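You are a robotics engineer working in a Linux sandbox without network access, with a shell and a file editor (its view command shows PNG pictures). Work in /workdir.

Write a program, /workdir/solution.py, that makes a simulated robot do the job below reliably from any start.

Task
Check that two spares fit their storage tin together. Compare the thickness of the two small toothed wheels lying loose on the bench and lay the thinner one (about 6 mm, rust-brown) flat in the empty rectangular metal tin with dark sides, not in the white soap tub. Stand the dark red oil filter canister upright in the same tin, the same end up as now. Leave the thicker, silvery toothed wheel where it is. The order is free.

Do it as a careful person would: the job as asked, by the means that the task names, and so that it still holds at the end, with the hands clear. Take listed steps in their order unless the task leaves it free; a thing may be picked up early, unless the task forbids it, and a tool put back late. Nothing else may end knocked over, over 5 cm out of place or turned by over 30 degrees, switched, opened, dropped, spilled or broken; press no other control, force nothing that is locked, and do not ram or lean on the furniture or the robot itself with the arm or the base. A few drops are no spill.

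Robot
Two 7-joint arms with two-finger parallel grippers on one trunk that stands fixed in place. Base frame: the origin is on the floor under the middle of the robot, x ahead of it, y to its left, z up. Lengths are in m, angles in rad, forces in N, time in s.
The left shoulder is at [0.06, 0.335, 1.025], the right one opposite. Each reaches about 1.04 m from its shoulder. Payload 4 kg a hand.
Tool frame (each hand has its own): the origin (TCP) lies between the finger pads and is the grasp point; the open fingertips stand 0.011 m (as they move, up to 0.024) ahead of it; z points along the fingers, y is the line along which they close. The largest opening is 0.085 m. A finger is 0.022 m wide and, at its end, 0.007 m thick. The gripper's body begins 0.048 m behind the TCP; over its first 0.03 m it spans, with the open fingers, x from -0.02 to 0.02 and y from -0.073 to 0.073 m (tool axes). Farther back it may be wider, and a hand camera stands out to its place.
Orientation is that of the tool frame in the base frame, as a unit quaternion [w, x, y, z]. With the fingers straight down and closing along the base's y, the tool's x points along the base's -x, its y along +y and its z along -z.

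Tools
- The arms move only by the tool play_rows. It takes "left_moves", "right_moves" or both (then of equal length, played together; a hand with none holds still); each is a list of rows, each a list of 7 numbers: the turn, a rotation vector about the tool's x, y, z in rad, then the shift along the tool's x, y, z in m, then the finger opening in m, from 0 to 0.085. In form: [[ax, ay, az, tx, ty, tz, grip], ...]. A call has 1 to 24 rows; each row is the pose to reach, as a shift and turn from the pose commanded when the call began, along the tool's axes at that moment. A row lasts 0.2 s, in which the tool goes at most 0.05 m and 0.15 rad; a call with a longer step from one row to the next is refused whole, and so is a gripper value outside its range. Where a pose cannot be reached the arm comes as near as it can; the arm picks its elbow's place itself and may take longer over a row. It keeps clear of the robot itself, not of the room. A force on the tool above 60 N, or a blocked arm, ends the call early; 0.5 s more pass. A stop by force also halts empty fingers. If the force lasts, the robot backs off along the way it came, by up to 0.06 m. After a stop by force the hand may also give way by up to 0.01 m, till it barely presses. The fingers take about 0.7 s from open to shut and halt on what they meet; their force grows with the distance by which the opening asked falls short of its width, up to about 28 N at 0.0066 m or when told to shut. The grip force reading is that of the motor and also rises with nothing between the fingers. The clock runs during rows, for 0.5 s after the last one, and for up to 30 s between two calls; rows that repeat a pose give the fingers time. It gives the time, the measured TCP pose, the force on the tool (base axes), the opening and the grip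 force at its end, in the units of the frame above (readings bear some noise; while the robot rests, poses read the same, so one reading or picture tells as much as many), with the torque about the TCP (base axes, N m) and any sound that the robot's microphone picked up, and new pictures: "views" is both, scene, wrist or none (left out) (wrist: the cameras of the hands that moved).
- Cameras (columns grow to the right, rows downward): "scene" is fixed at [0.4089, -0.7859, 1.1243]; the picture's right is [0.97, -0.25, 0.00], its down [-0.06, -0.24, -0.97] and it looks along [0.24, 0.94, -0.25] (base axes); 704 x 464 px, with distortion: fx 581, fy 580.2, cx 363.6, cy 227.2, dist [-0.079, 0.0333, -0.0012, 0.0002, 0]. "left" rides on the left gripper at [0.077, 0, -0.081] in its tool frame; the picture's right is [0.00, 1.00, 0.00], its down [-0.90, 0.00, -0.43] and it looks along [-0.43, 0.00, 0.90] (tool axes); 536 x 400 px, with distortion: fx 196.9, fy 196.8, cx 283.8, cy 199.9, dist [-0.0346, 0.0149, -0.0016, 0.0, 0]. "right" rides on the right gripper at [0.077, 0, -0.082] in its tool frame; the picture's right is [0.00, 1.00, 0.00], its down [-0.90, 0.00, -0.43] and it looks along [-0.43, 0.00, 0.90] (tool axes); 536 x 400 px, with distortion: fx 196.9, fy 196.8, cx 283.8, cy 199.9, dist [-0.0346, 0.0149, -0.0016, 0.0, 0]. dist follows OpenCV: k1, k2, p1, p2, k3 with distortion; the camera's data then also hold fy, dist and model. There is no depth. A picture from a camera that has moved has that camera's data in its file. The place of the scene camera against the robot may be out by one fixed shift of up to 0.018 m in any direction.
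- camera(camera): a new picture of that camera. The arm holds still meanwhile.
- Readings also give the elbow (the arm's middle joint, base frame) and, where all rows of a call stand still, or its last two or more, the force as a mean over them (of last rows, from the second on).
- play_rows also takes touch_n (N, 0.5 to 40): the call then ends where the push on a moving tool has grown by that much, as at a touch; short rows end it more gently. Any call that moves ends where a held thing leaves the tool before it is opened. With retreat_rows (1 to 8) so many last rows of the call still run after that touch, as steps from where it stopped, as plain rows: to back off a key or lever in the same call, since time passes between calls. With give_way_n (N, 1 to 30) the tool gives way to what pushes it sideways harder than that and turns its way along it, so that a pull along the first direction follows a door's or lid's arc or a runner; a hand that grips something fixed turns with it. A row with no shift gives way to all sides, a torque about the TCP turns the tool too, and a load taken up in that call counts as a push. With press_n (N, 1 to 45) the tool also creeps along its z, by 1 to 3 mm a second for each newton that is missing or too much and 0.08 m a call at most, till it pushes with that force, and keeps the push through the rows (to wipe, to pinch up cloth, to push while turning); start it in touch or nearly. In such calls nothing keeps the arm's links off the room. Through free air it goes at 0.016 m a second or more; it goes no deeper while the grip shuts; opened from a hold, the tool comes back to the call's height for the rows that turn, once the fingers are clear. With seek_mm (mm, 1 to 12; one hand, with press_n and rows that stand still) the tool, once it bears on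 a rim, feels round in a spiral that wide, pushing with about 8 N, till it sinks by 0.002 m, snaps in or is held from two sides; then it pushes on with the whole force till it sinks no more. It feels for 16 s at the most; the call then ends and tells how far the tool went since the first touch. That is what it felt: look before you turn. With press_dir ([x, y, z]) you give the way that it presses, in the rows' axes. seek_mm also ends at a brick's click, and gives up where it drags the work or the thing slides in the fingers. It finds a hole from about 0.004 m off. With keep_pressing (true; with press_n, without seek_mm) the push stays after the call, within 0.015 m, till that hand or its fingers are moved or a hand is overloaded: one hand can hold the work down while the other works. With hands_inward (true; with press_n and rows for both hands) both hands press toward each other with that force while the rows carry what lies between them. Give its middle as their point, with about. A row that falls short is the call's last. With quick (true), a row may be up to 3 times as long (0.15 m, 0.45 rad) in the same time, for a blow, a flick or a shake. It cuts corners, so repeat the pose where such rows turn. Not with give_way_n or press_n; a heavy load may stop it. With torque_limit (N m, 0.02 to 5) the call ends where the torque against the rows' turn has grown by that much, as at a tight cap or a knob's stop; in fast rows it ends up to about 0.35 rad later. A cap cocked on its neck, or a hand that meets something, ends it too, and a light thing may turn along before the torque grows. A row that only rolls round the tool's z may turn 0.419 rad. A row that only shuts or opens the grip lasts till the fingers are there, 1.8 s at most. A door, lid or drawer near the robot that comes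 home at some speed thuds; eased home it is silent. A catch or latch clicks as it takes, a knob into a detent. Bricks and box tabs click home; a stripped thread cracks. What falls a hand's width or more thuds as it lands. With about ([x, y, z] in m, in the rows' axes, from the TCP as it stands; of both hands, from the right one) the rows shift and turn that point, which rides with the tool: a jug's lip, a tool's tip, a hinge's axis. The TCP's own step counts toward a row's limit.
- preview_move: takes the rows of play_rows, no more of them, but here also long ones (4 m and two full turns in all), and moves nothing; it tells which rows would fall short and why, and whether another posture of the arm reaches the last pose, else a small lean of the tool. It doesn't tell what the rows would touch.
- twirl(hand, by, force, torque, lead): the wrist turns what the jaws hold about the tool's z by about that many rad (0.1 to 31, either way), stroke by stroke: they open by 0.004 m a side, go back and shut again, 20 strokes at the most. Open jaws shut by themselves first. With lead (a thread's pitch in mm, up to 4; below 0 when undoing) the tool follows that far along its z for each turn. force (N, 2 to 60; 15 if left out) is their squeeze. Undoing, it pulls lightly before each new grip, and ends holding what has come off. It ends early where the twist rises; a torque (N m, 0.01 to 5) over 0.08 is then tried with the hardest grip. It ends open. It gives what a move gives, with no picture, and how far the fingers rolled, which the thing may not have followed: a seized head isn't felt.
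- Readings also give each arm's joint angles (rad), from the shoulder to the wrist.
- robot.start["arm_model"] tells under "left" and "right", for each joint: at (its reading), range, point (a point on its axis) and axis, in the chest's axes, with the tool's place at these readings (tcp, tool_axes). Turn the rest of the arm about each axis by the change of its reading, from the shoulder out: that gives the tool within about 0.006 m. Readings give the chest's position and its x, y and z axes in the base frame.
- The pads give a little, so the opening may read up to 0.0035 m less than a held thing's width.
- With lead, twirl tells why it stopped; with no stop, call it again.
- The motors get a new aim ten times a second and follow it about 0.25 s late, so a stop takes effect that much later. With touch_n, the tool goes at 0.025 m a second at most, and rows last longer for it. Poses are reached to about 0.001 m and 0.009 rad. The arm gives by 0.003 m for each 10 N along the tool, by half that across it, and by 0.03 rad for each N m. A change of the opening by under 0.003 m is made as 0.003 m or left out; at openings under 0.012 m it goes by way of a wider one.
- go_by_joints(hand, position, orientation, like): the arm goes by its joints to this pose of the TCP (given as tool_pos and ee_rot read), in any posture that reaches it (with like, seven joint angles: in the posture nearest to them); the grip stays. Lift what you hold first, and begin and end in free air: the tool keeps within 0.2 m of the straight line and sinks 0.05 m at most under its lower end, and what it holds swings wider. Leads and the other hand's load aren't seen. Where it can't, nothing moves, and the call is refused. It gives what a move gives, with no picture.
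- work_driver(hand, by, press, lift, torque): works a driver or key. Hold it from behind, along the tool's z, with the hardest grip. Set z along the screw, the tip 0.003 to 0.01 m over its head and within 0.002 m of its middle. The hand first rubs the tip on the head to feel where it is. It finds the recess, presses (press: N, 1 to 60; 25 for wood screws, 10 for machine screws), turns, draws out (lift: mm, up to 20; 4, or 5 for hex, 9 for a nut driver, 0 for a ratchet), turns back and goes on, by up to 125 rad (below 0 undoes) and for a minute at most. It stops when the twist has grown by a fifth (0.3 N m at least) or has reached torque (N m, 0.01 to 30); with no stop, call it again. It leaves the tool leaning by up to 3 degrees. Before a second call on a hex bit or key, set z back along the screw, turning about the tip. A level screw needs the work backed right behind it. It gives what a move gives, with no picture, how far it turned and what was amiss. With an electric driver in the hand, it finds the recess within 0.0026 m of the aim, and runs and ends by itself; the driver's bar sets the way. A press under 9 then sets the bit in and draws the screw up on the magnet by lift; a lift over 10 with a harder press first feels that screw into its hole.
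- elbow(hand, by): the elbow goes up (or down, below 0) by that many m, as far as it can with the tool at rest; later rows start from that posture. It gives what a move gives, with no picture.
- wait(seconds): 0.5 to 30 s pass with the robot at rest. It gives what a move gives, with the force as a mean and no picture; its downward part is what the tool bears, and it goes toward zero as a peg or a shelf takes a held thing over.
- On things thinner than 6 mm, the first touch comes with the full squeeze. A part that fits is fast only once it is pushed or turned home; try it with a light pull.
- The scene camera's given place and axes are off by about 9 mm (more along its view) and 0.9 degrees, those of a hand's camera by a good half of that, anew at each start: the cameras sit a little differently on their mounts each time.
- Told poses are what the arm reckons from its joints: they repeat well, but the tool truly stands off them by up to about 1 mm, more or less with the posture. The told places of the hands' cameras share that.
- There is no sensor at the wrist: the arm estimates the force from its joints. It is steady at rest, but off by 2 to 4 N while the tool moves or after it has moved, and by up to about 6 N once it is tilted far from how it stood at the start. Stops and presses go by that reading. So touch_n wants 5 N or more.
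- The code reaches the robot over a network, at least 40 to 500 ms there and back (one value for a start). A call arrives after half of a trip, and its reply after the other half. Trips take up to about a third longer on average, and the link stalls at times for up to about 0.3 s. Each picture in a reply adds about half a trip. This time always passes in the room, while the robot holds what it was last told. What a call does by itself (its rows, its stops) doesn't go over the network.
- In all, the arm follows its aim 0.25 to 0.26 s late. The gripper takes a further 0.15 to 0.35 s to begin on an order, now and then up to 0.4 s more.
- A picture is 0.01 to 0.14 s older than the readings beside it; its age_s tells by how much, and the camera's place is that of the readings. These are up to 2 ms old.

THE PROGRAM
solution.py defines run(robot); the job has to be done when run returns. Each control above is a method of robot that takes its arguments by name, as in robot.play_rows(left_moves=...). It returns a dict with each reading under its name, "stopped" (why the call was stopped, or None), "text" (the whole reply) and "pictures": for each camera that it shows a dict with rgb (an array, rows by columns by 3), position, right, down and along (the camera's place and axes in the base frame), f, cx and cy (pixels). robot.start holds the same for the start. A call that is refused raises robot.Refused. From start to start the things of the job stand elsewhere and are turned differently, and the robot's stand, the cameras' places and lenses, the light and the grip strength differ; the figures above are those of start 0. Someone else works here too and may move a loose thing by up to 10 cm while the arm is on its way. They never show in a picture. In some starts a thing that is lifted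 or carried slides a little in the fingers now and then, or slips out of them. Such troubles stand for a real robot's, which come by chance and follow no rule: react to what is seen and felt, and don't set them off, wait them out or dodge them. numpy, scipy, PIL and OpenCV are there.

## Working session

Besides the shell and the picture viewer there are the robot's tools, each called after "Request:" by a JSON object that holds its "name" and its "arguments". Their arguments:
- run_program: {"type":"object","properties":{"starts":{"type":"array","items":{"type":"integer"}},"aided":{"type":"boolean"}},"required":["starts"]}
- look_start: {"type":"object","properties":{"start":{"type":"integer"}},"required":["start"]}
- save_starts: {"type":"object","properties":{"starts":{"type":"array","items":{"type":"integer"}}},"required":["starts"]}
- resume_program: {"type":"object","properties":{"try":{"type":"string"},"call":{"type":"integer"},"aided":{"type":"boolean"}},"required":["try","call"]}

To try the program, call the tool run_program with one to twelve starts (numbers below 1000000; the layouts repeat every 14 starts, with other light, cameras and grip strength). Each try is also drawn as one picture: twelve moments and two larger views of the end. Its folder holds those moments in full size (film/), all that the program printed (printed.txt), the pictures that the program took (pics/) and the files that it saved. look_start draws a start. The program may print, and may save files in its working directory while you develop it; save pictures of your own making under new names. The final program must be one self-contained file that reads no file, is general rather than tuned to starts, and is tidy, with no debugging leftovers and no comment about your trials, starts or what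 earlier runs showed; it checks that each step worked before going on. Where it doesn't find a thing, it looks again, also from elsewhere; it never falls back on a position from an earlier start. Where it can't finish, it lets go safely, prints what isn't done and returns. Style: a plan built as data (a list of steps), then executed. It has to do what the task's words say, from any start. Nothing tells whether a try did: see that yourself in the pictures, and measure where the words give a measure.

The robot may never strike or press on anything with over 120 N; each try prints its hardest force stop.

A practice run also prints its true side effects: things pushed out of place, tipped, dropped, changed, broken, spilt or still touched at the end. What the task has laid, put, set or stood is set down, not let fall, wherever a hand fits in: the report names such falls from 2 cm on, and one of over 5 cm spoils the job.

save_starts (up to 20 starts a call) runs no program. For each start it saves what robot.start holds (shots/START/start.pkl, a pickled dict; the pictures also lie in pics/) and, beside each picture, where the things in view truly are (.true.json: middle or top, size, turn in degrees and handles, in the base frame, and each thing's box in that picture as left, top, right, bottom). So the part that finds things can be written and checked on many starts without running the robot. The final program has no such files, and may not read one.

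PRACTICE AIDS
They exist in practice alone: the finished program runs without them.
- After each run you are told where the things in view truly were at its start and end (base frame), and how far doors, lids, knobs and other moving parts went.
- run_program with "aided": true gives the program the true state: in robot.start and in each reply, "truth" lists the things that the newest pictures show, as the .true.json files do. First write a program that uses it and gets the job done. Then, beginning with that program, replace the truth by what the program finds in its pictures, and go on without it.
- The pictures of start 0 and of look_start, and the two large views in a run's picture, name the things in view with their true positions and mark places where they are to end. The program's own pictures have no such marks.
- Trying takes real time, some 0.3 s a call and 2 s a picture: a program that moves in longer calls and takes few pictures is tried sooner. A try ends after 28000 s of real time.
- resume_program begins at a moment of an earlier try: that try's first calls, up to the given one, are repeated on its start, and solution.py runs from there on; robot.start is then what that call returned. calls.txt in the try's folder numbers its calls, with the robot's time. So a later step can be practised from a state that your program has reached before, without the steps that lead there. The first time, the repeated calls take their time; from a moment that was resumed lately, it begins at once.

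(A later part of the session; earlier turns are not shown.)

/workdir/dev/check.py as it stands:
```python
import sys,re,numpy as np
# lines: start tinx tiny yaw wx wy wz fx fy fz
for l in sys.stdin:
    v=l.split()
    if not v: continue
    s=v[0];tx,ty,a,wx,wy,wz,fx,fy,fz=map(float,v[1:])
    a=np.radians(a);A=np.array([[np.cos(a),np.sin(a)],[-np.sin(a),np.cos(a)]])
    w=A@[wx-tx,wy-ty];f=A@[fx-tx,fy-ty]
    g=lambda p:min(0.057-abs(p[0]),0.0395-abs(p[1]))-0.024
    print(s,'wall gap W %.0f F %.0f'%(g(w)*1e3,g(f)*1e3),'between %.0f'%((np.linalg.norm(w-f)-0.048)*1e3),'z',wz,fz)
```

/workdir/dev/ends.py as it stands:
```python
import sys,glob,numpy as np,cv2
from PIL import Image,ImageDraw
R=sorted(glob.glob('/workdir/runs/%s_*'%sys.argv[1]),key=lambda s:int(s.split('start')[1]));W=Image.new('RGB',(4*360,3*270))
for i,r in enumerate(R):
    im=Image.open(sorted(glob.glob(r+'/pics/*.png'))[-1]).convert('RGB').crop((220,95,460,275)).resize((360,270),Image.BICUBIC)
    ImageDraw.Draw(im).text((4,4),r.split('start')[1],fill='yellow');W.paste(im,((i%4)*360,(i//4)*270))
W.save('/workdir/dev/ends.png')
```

View /workdir/dev/ends.png

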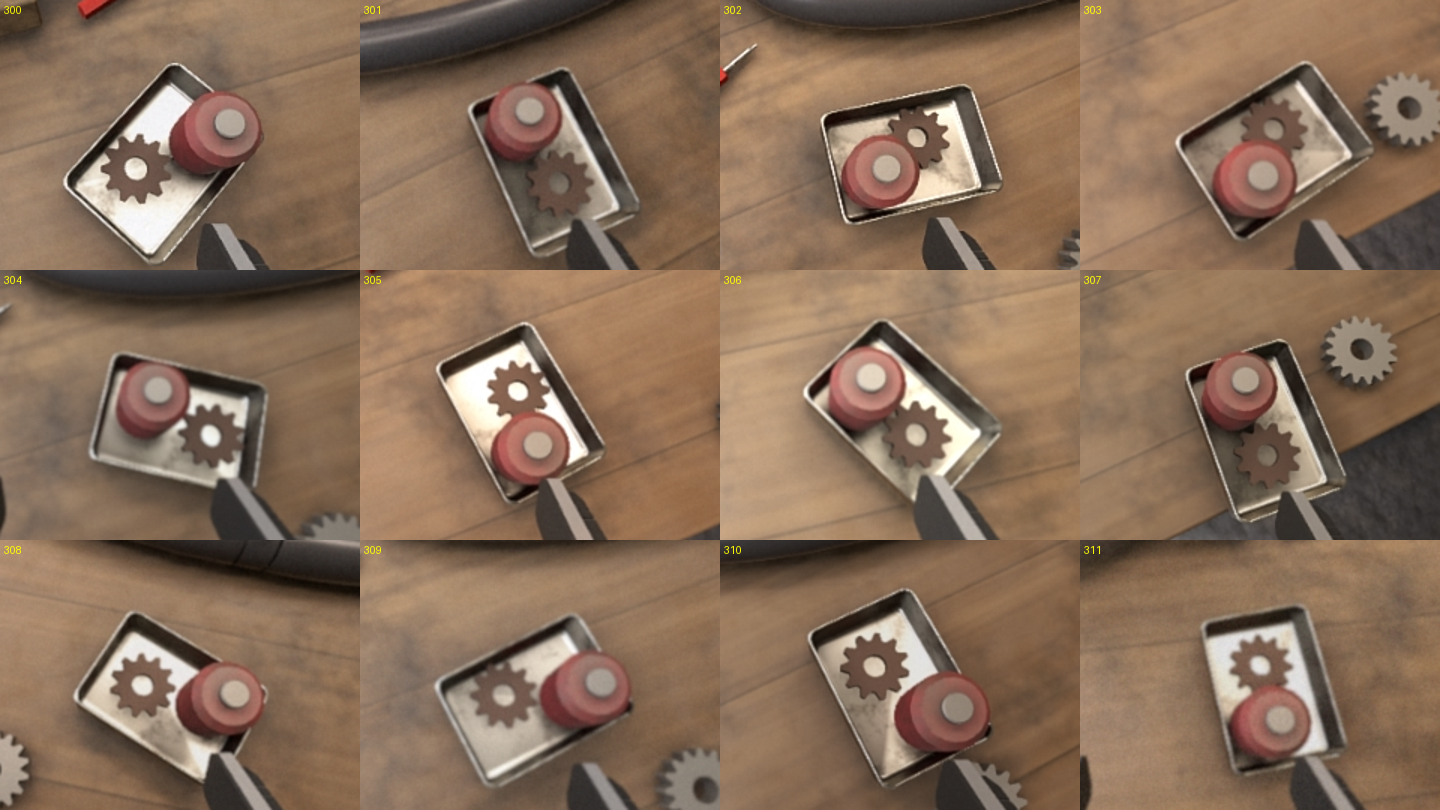

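Request:
{"name": "run_program", "arguments": {"starts": [14001,25202,36403,47604,58805,70006,81207,92408,103609,114810,126012,137213]}}

```text
start 14001: the program ran to its end; ended at 258 s after 131 calls; force stops 0; side effects: none; picture: runs/040_start14001/film.png
truly, at the start (base frame, m): old sprocket middle [0.632, -0.217, 0.803], turned -34.0 degrees; bolt tray top [0.757, 0.074, 0.804], turned -83.0 degrees; used oil filter middle [0.627, 0.304, 0.828], turned 11.0 degrees; gear wheel middle [0.65, -0.02, 0.806], turned -90.0 degrees; tin of bolts middle [0.757, 0.074, 0.814], turned -83.0 degrees
truly, at the end (base frame, m): old sprocket middle [0.767, 0.09, 0.807], turned 2.0 degrees; bolt tray top [0.757, 0.074, 0.804], turned -83.0 degrees; used oil filter middle [0.749, 0.044, 0.832], turned 4.0 degrees
truly, parts that move: left bench drawer slides from 0 (shut) to 330 (open) mm: 0 at the start, 0 to 0 on the way, 0 at the end; thirteenth length of the rear tyre bead turns from 0 (shut) to 85 (open) degrees: -0 at the start, -0 to -0 on the way, -0 at the end; twelfth length of the rear tyre bead turns from 0 (shut) to 85 (open) degrees: -0 at the start, -0 to -0 on the way, -0 at the end; fifteenth length of the rear tyre bead turns from 0 (shut) to 85 (open) degrees: -0 at the start, -0 to -0 on the way, -0 at the end; fourteenth length of the rear tyre bead turns from 0 (shut) to 85 (open) degrees: -0 at the start, -0 to -0 on the way, -0 at the end; right bench drawer slides from 0 (shut) to 330 (open) mm: 0 at the start, 0 to 0 on the way, 0 at the end
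The brown wheel is about 5 mm thick, the silvery one about 12 mm.
Trying to lay the thin wheel flat in the tin: the thin wheel slipped out of the fingers.
Trying to stand the filter upright in the tin: the oil filter slipped out of the fingers.
Trying to stand the filter upright in the tin: the oil filter slipped out of the fingers.
The thin wheel and the oil filter fit in the tin together.

start 25202: the program ran to its end; ended at 197 s after 93 calls; force stops 0; side effects: none; picture: runs/040_start25202/film.png
truly, at the start (base frame, m): old sprocket middle [0.703, -0.165, 0.803], turned 159.0 degrees; bolt tray top [0.852, -0.054, 0.804], turned 180.0 degrees; used oil filter middle [0.892, 0.289, 0.828], turned 49.0 degrees
truly, at the end (base frame, m): old sprocket middle [0.872, -0.049, 0.807], turned -163.0 degrees; bolt tray top [0.852, -0.054, 0.804], turned 180.0 degrees; used oil filter middle [0.822, -0.066, 0.832], turned 25.0 degrees
truly, parts that move: left bench drawer slides from 0 (shut) to 330 (open) mm: 0 at the start, 0 to 0 on the way, 0 at the end; thirteenth length of the rear tyre bead turns from 0 (shut) to 85 (open) degrees: -0 at the start, -0 to -0 on the way, -0 at the end; fourteenth length of the rear tyre bead turns from 0 (shut) to 85 (open) degrees: -0 at the start, -0 to -0 on the way, -0 at the end; twelfth length of the rear tyre bead turns from 0 (shut) to 85 (open) degrees: -0 at the start, -0 to -0 on the way, -0 at the end; fifteenth length of the rear tyre bead turns from 0 (shut) to 85 (open) degrees: -0 at the start, -0 to -0 on the way, -0 at the end; eleventh length of the rear tyre bead turns from 0 (shut) to 85 (open) degrees: -0 at the start, -0 to -0 on the way, -0 at the end
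The brown wheel is about 5 mm thick, the silvery one about 12 mm.
Trying to stand the filter upright in the tin: the oil filter slipped out of the fingers.
The thin wheel and the oil filter fit in the tin together.

start 36403: the program ran to its end; ended at 218 s after 117 calls; force stops 0; side effects: none; picture: runs/040_start36403/film.png
truly, at the start (base frame, m): old sprocket middle [0.72, -0.18, 0.803], turned -100.0 degrees; bolt tray top [0.847, 0.239, 0.804], turned -175.0 degrees; used oil filter middle [0.771, 0.098, 0.828], turned -161.0 degrees
truly, at the end (base frame, m): old sprocket middle [0.828, 0.239, 0.807], turned -133.0 degrees; bolt tray top [0.847, 0.239, 0.804], turned -175.0 degrees; used oil filter middle [0.878, 0.23, 0.832], turned -153.0 degrees
truly, parts that move: left bench drawer slides from 0 (shut) to 330 (open) mm: 0 at the start, 0 to 0 on the way, 0 at the end; fourteenth length of the rear tyre bead turns from 0 (shut) to 85 (open) degrees: -0 at the start, -0 to -0 on the way, -0 at the end; thirteenth length of the rear tyre bead turns from 0 (shut) to 85 (open) degrees: -0 at the start, -0 to -0 on the way, -0 at the end; fifteenth length of the rear tyre bead turns from 0 (shut) to 85 (open) degrees: -0 at the start, -0 to -0 on the way, -0 at the end; twelfth length of the rear tyre bead turns from 0 (shut) to 85 (open) degrees: -0 at the start, -0 to -0 on the way, -0 at the end
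The brown wheel is about 4 mm thick, the silvery one about 10 mm.
Trying to lay the thin wheel flat in the tin: the thin wheel slipped out of the fingers.
Trying to lay the thin wheel flat in the tin: the thin wheel slipped out of the fingers.
The thin wheel and the oil filter fit in the tin together.

start 47604: the program ran to its end; ended at 154 s after 77 calls; force stops 0; side effects: none; picture: runs/040_start47604/film.png
truly, at the start (base frame, m): old sprocket middle [0.742, -0.289, 0.803], turned 31.0 degrees; bolt tray top [0.822, 0.093, 0.804], turned 85.0 degrees; used oil filter middle [0.809, 0.241, 0.828], turned 94.0 degrees
truly, at the end (base frame, m): old sprocket middle [0.837, 0.106, 0.807], turned 40.0 degrees; bolt tray top [0.822, 0.093, 0.804], turned 85.0 degrees; used oil filter middle [0.808, 0.066, 0.832], turned 81.0 degrees
truly, parts that move: fourteenth length of the rear tyre bead turns from 0 (shut) to 85 (open) degrees: -0 at the start, -0 to -0 on the way, -0 at the end; left bench drawer slides from 0 (shut) to 330 (open) mm: 0 at the start, 0 to 0 on the way, 0 at the end; thirteenth length of the rear tyre bead turns from 0 (shut) to 85 (open) degrees: -0 at the start, -0 to -0 on the way, -0 at the end; right bench drawer slides from 0 (shut) to 330 (open) mm: 0 at the start, 0 to 0 on the way, 0 at the end
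The brown wheel is about 6 mm thick, the silvery one about 12 mm.
The thin wheel and the oil filter fit in the tin together.

start 58805: the program ran to its end; ended at 187 s after 87 calls; force stops 0; side effects: none; picture: runs/040_start58805/film.png
truly, at the start (base frame, m): old sprocket middle [0.655, -0.367, 0.803], turned -119.0 degrees; bolt tray top [0.771, -0.052, 0.804], turned -49.0 degrees; used oil filter middle [0.673, 0.167, 0.828], turned -9.0 degrees; gear wheel middle [0.65, -0.07, 0.806], turned -90.0 degrees; tin of bolts middle [0.771, -0.052, 0.814], turned -49.0 degrees
truly, at the end (base frame, m): old sprocket middle [0.769, -0.035, 0.807], turned -84.0 degrees; bolt tray top [0.771, -0.052, 0.804], turned -49.0 degrees; used oil filter middle [0.782, -0.084, 0.832], turned -30.0 degrees
truly, parts that move: left bench drawer slides from 0 (shut) to 330 (open) mm: 0 at the start, 0 to 0 on the way, 0 at the end; fourteenth length of the rear tyre bead turns from 0 (shut) to 85 (open) degrees: -0 at the start, -0 to -0 on the way, -0 at the end; thirteenth length of the rear tyre bead turns from 0 (shut) to 85 (open) degrees: -0 at the start, -0 to -0 on the way, -0 at the end; twelfth length of the rear tyre bead turns from 0 (shut) to 85 (open) degrees: -0 at the start, -0 to -0 on the way, -0 at the end; fifteenth length of the rear tyre bead turns from 0 (shut) to 85 (open) degrees: -0 at the start, -0 to -0 on the way, -0 at the end; right bench drawer slides from 0 (shut) to 330 (open) mm: 0 at the start, 0 to 0 on the way, 0 at the end
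The brown wheel is about 5 mm thick, the silvery one about 10 mm.
Trying to stand the filter upright in the tin: the oil filter is not where it was.
The thin wheel and the oil filter fit in the tin together.

start 70006: the program ran to its end; ended at 234 s after 138 calls; force stops 0; side effects: none; picture: runs/040_start70006/film.png
truly, at the start (base frame, m): old sprocket middle [0.723, -0.316, 0.803], turned 171.0 degrees; bolt tray top [0.808, 0.12, 0.804], turned 122.0 degrees; used oil filter middle [0.863, 0.242, 0.828], turned -137.0 degrees
truly, at the end (base frame, m): old sprocket middle [0.808, 0.14, 0.807], turned -148.0 degrees; bolt tray top [0.808, 0.121, 0.804], turned 122.0 degrees; used oil filter middle [0.815, 0.09, 0.832], turned -148.0 degrees; gear wheel middle [0.7, -0.12, 0.806], turned -90.0 degrees
truly, parts that move: thirteenth length of the rear tyre bead turns from 0 (shut) to 85 (open) degrees: -0 at the start, -0 to -0 on the way, -0 at the end; fourteenth length of the rear tyre bead turns from 0 (shut) to 85 (open) degrees: -0 at the start, -0 to -0 on the way, -0 at the end; left bench drawer slides from 0 (shut) to 330 (open) mm: 0 at the start, 0 to 0 on the way, 0 at the end; fifteenth length of the rear tyre bead turns from 0 (shut) to 85 (open) degrees: -0 at the start, -0 to -0 on the way, -0 at the end; sixteenth length of the rear tyre bead turns from 0 (shut) to 85 (open) degrees: -0 at the start, -0 to -0 on the way, -0 at the end; twelfth length of the rear tyre bead turns from 0 (shut) to 85 (open) degrees: -0 at the start, -0 to -0 on the way, -0 at the end; right bench drawer slides from 0 (shut) to 330 (open) mm: 0 at the start, 0 to 0 on the way, 0 at the end
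The brown wheel is about 6 mm thick, the silvery one about 12 mm.
Trying to lay the thin wheel flat in the tin: the thin wheel slipped out of the fingers.
Trying to lay the thin wheel flat in the tin: the thin wheel slipped out of the fingers.
Trying to lay the thin wheel flat in the tin: the thin wheel slipped out of the fingers.
The thin wheel and the oil filter fit in the tin together.

start 81207: the program ran to its end; ended at 187 s after 90 calls; force stops 0; side effects: none; picture: runs/040_start81207/film.png
truly, at the start (base frame, m): old sprocket middle [0.733, -0.237, 0.803], turned 122.0 degrees; bolt tray top [0.812, -0.056, 0.804], turned -4.0 degrees; used oil filter middle [0.838, 0.216, 0.828], turned 11.0 degrees; gear wheel middle [0.7, -0.02, 0.806], turned -90.0 degrees
truly, at the end (base frame, m): old sprocket middle [0.794, -0.057, 0.807], turned 149.0 degrees; bolt tray top [0.812, -0.056, 0.804], turned -4.0 degrees; used oil filter middle [0.842, -0.046, 0.832], turned -4.0 degrees; left bench drawer middle [0.788, 0.42, 0.685], slid to 0.0 (shut 0.0, open 0.33)
truly, parts that move: fourteenth length of the rear tyre bead turns from 0 (shut) to 85 (open) degrees: -0 at the start, -0 to -0 on the way, -0 at the end; left bench drawer slides from 0 (shut) to 330 (open) mm: 0 at the start, 0 to 0 on the way, 0 at the end; fifteenth length of the rear tyre bead turns from 0 (shut) to 85 (open) degrees: -0 at the start, -0 to -0 on the way, -0 at the end; thirteenth length of the rear tyre bead turns from 0 (shut) to 85 (open) degrees: -0 at the start, -0 to -0 on the way, -0 at the end
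The brown wheel is about 6 mm thick, the silvery one about 12 mm.
Trying to lay the thin wheel flat in the tin: the thin wheel is not where it was.
The thin wheel and the oil filter fit in the tin together.

start 92408: the program ran to its end; ended at 157 s after 77 calls; force stops 0; side effects: none; picture: runs/040_start92408/film.png
truly, at the start (base frame, m): old sprocket middle [0.808, -0.338, 0.803], turned -19.0 degrees; bolt tray top [0.838, -0.016, 0.804], turned 79.0 degrees; used oil filter middle [0.69, 0.086, 0.828], turned -61.0 degrees; gear wheel middle [0.7, -0.12, 0.806], turned -90.0 degrees
truly, at the end (base frame, m): old sprocket middle [0.848, -0.034, 0.807], turned -24.0 degrees; used oil filter middle [0.833, 0.014, 0.832], turned -63.0 degrees; gear wheel middle [0.7, -0.12, 0.806], turned -90.0 degrees
truly, parts that move: thirteenth length of the rear tyre bead turns from 0 (shut) to 85 (open) degrees: -0 at the start, -0 to -0 on the way, -0 at the end; fourteenth length of the rear tyre bead turns from 0 (shut) to 85 (open) degrees: -0 at the start, -0 to -0 on the way, -0 at the end; left bench drawer slides from 0 (shut) to 330 (open) mm: 0 at the start, 0 to 0 on the way, 0 at the end; twelfth length of the rear tyre bead turns from 0 (shut) to 85 (open) degrees: -0 at the start, -0 to -0 on the way, -0 at the end; fifteenth length of the rear tyre bead turns from 0 (shut) to 85 (open) degrees: -0 at the start, -0 to -0 on the way, -0 at the end
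The brown wheel is about 6 mm thick, the silvery one about 12 mm.
The thin wheel and the oil filter fit in the tin together.

start 103609: the program ran to its end; ended at 189 s after 98 calls; force stops 0; side effects: none; picture: runs/040_start103609/film.png
truly, at the start (base frame, m): old sprocket middle [0.892, -0.347, 0.803], turned 133.0 degrees; bolt tray top [0.767, -0.003, 0.804], turned -83.0 degrees; used oil filter middle [0.852, 0.114, 0.828], turned 167.0 degrees; tin of bolts middle [0.767, -0.003, 0.814], turned -83.0 degrees
truly, at the end (base frame, m): old sprocket middle [0.78, -0.017, 0.807], turned 145.0 degrees; bolt tray top [0.767, -0.003, 0.804], turned -83.0 degrees; used oil filter middle [0.753, 0.025, 0.832], turned 157.0 degrees
truly, parts that move: thirteenth length of the rear tyre bead turns from 0 (shut) to 85 (open) degrees: -0 at the start, -0 to -0 on the way, -0 at the end; left bench drawer slides from 0 (shut) to 330 (open) mm: 0 at the start, 0 to 0 on the way, 0 at the end; fourteenth length of the rear tyre bead turns from 0 (shut) to 85 (open) degrees: -0 at the start, -0 to -0 on the way, -0 at the end; twelfth length of the rear tyre bead turns from 0 (shut) to 85 (open) degrees: -0 at the start, -0 to -0 on the way, -0 at the end; eleventh length of the rear tyre bead turns from 0 (shut) to 85 (open) degrees: -0 at the start, -0 to -0 on the way, -0 at the end; new inner tube valve pin slides from 0 (shut) to 2 (open) mm: -0 at the start, -0 to -0 on the way, -0 at the end
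The brown wheel is about 7 mm thick, the silvery one about 12 mm.
Trying to lay the thin wheel flat in the tin: the thin wheel is not where it was.
The thin wheel and the oil filter fit in the tin together.

start 114810: the program ran to its end; ended at 173 s after 78 calls; force stops 0; side effects: none; picture: runs/040_start114810/film.png
truly, at the start (base frame, m): old sprocket middle [0.89, -0.285, 0.803], turned -92.0 degrees; bolt tray top [0.881, 0.062, 0.804], turned -122.0 degrees; used oil filter middle [0.833, 0.321, 0.828], turned 11.0 degrees; gear wheel middle [0.75, -0.02, 0.806], turned -90.0 degrees
truly, at the end (base frame, m): old sprocket middle [0.896, 0.075, 0.807], turned -85.0 degrees; bolt tray top [0.881, 0.062, 0.804], turned -122.0 degrees; used oil filter middle [0.857, 0.041, 0.832], turned -7.0 degrees
truly, parts that move: fourteenth length of the rear tyre bead turns from 0 (shut) to 85 (open) degrees: -0 at the start, -0 to -0 on the way, -0 at the end; left bench drawer slides from 0 (shut) to 330 (open) mm: 0 at the start, 0 to 0 on the way, 0 at the end; thirteenth length of the rear tyre bead turns from 0 (shut) to 85 (open) degrees: -0 at the start, -0 to -0 on the way, -0 at the end; fifteenth length of the rear tyre bead turns from 0 (shut) to 85 (open) degrees: -0 at the start, -0 to -0 on the way, -0 at the end; twelfth length of the rear tyre bead turns from 0 (shut) to 85 (open) degrees: -0 at the start, -0 to -0 on the way, -0 at the end
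The brown wheel is about 6 mm thick, the silvery one about 12 mm.
The thin wheel and the oil filter fit in the tin together.

start 126012: the program ran to its end; ended at 182 s after 91 calls; force stops 0; side effects: none; picture: runs/040_start126012/film.png
truly, at the start (base frame, m): old sprocket middle [0.648, 0.013, 0.803], turned -141.0 degrees; bolt tray top [0.717, 0.176, 0.804], turned 32.0 degrees; used oil filter middle [0.65, 0.29, 0.828], turned 45.0 degrees; tin of bolts middle [0.717, 0.176, 0.814], turned 32.0 degrees
truly, at the end (base frame, m): old sprocket middle [0.735, 0.185, 0.807], turned -115.0 degrees; bolt tray top [0.717, 0.176, 0.804], turned 32.0 degrees; used oil filter middle [0.684, 0.17, 0.832], turned 33.0 degrees; tin of bolts middle [0.717, 0.176, 0.814], turned 32.0 degrees; thirteenth length of the rear tyre bead middle [0.917, 0.404, 0.898], turned to -0.0 degrees (shut 0.0, open 85.0)
truly, parts that move: left bench drawer slides from 0 (shut) to 330 (open) mm: 0 at the start, 0 to 0 on the way, 0 at the end; thirteenth length of the rear tyre bead turns from 0 (shut) to 85 (open) degrees: -0 at the start, -0 to -0 on the way, -0 at the end; twelfth length of the rear tyre bead turns from 0 (shut) to 85 (open) degrees: -0 at the start, -0 to -0 on the way, -0 at the end; fourteenth length of the rear tyre bead turns from 0 (shut) to 85 (open) degrees: -0 at the start, -0 to -0 on the way, -0 at the end; fifteenth length of the rear tyre bead turns from 0 (shut) to 85 (open) degrees: -0 at the start, -0 to -0 on the way, -0 at the end; sixteenth length of the rear tyre bead turns from 0 (shut) to 85 (open) degrees: -0 at the start, -0 to -0 on the way, -0 at the end
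The brown wheel is about 8 mm thick, the silvery one about 14 mm.
Trying to lay the thin wheel flat in the tin: the thin wheel is not where it was.
The thin wheel and the oil filter fit in the tin together.

start 137213: the program ran to its end; ended at 199 s after 87 calls; force stops 0; side effects: none; picture: runs/040_start137213/film.png
truly, at the start (base frame, m): old sprocket middle [0.72, -0.342, 0.803], turned -111.0 degrees; bolt tray top [0.677, 0.04, 0.804], turned -6.0 degrees; used oil filter middle [0.682, 0.228, 0.828], turned -33.0 degrees; tin of bolts middle [0.677, 0.04, 0.814], turned -6.0 degrees; gear wheel middle [0.7, -0.07, 0.806], turned -90.0 degrees
truly, at the end (base frame, m): old sprocket middle [0.657, 0.043, 0.807], turned -72.0 degrees; bolt tray top [0.677, 0.04, 0.804], turned -6.0 degrees; used oil filter middle [0.704, 0.025, 0.832], turned -50.0 degrees
truly, parts that move: thirteenth length of the rear tyre bead turns from 0 (shut) to 85 (open) degrees: -0 at the start, -0 to -0 on the way, -0 at the end; left bench drawer slides from 0 (shut) to 330 (open) mm: 0 at the start, 0 to 0 on the way, 0 at the end; twelfth length of the rear tyre bead turns from 0 (shut) to 85 (open) degrees: -0 at the start, -0 to -0 on the way, -0 at the end; fourteenth length of the rear tyre bead turns from 0 (shut) to 85 (open) degrees: -0 at the start, -0 to -0 on the way, -0 at the end; right bench drawer slides from 0 (shut) to 330 (open) mm: 0 at the start, 0 to 0 on the way, 0 at the end
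The brown wheel is about 7 mm thick, the silvery one about 12 mm.
The thin wheel and the oil filter fit in the tin together.
```

```bash
cd /workdir && python3 dev/check.py <<'E'
14001 0.757 0.074 -83 0.767 0.09 0.807 0.749 0.044 0.832
25202 0.852 -0.054 180 0.872 -0.049 0.807 0.822 -0.066 0.832
36403 0.847 0.239 -175 0.828 0.239 0.807 0.878 0.23 0.832
47604 0.822 0.093 85 0.837 0.106 0.807 0.808 0.066 0.832
58805 0.771 -0.052 -49 0.769 -0.035 0.807 0.782 -0.084 0.832
70006 0.808 0.121 122 0.808 0.14 0.807 0.815 0.09 0.832
81207 0.812 -0.056 -4 0.794 -0.057 0.807 0.842 -0.046 0.832
92408 0.838 -0.016 79 0.848 -0.034 0.807 0.833 0.014 0.832
103609 0.767 -0.003 -83 0.78 -0.017 0.807 0.753 0.025 0.832
114810 0.881 0.062 -122 0.896 0.075 0.807 0.857 0.041 0.832
126012 0.717 0.176 32 0.735 0.185 0.807 0.684 0.17 0.832
137213 0.677 0.04 -6 0.657 0.043 0.807 0.704 0.025 0.832
E
python3 dev/ends.py 040
echo wheel slips $(cat runs/039_*/printed.txt runs/040_*/printed.txt | grep -c "wheel slipped") filter slips $(cat runs/039_*/printed.txt runs/040_*/printed.txt | grep -c "filter slipped") tries $(grep -l slipped runs/039_*/printed.txt runs/040_*/printed.txt | wc -l)
cmp solution.py dev/final_v3.py && cmp solution.py runs/040_start137213/solution.py && echo "final file is the tested one"; grep -n "open(\|pickle\|truth\|imwrite" solution.py
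```

```text
14001 wall gap W 4 F 4 between 1 z 0.807 0.832
25202 wall gap W 11 F 3 between 5 z 0.807 0.832
36403 wall gap W 14 F 3 between 3 z 0.807 0.832
47604 wall gap W 2 F 4 between 1 z 0.807 0.832
58805 wall gap W 6 F 2 between 3 z 0.807 0.832
70006 wall gap W 5 F 3 between 2 z 0.807 0.832
81207 wall gap W 13 F 3 between 1 z 0.807 0.832
92408 wall gap W 2 F 5 between 2 z 0.807 0.832
103609 wall gap W 4 F 4 between 2 z 0.807 0.832
114810 wall gap W 10 F 2 between 4 z 0.807 0.832
126012 wall gap W 13 F 2 between 5 z 0.807 0.832
137213 wall gap W 13 F 3 between 2 z 0.807 0.832
wheel slips 13 filter slips 3 tries 7
final file is the tested one
```

View /workdir/dev/ends.png

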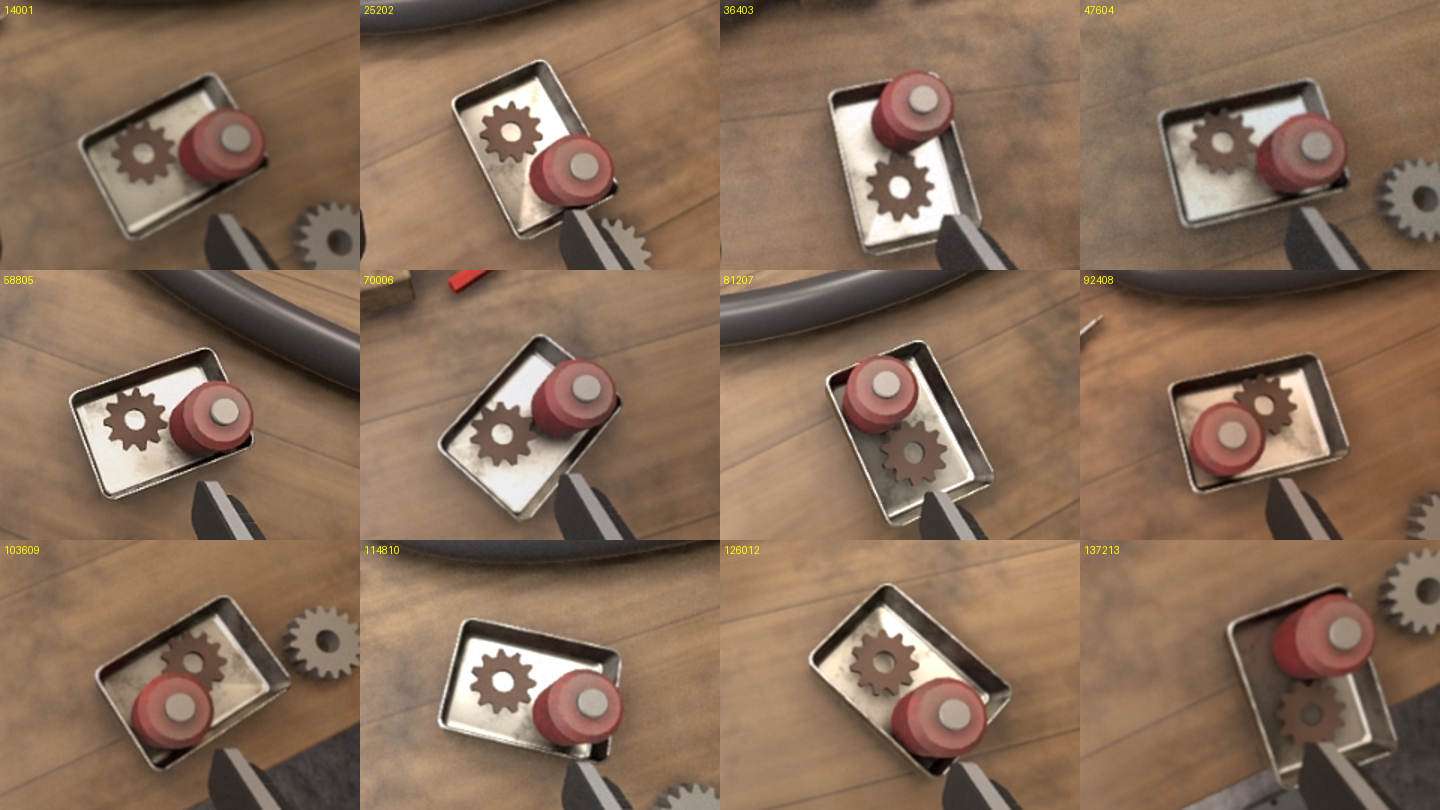

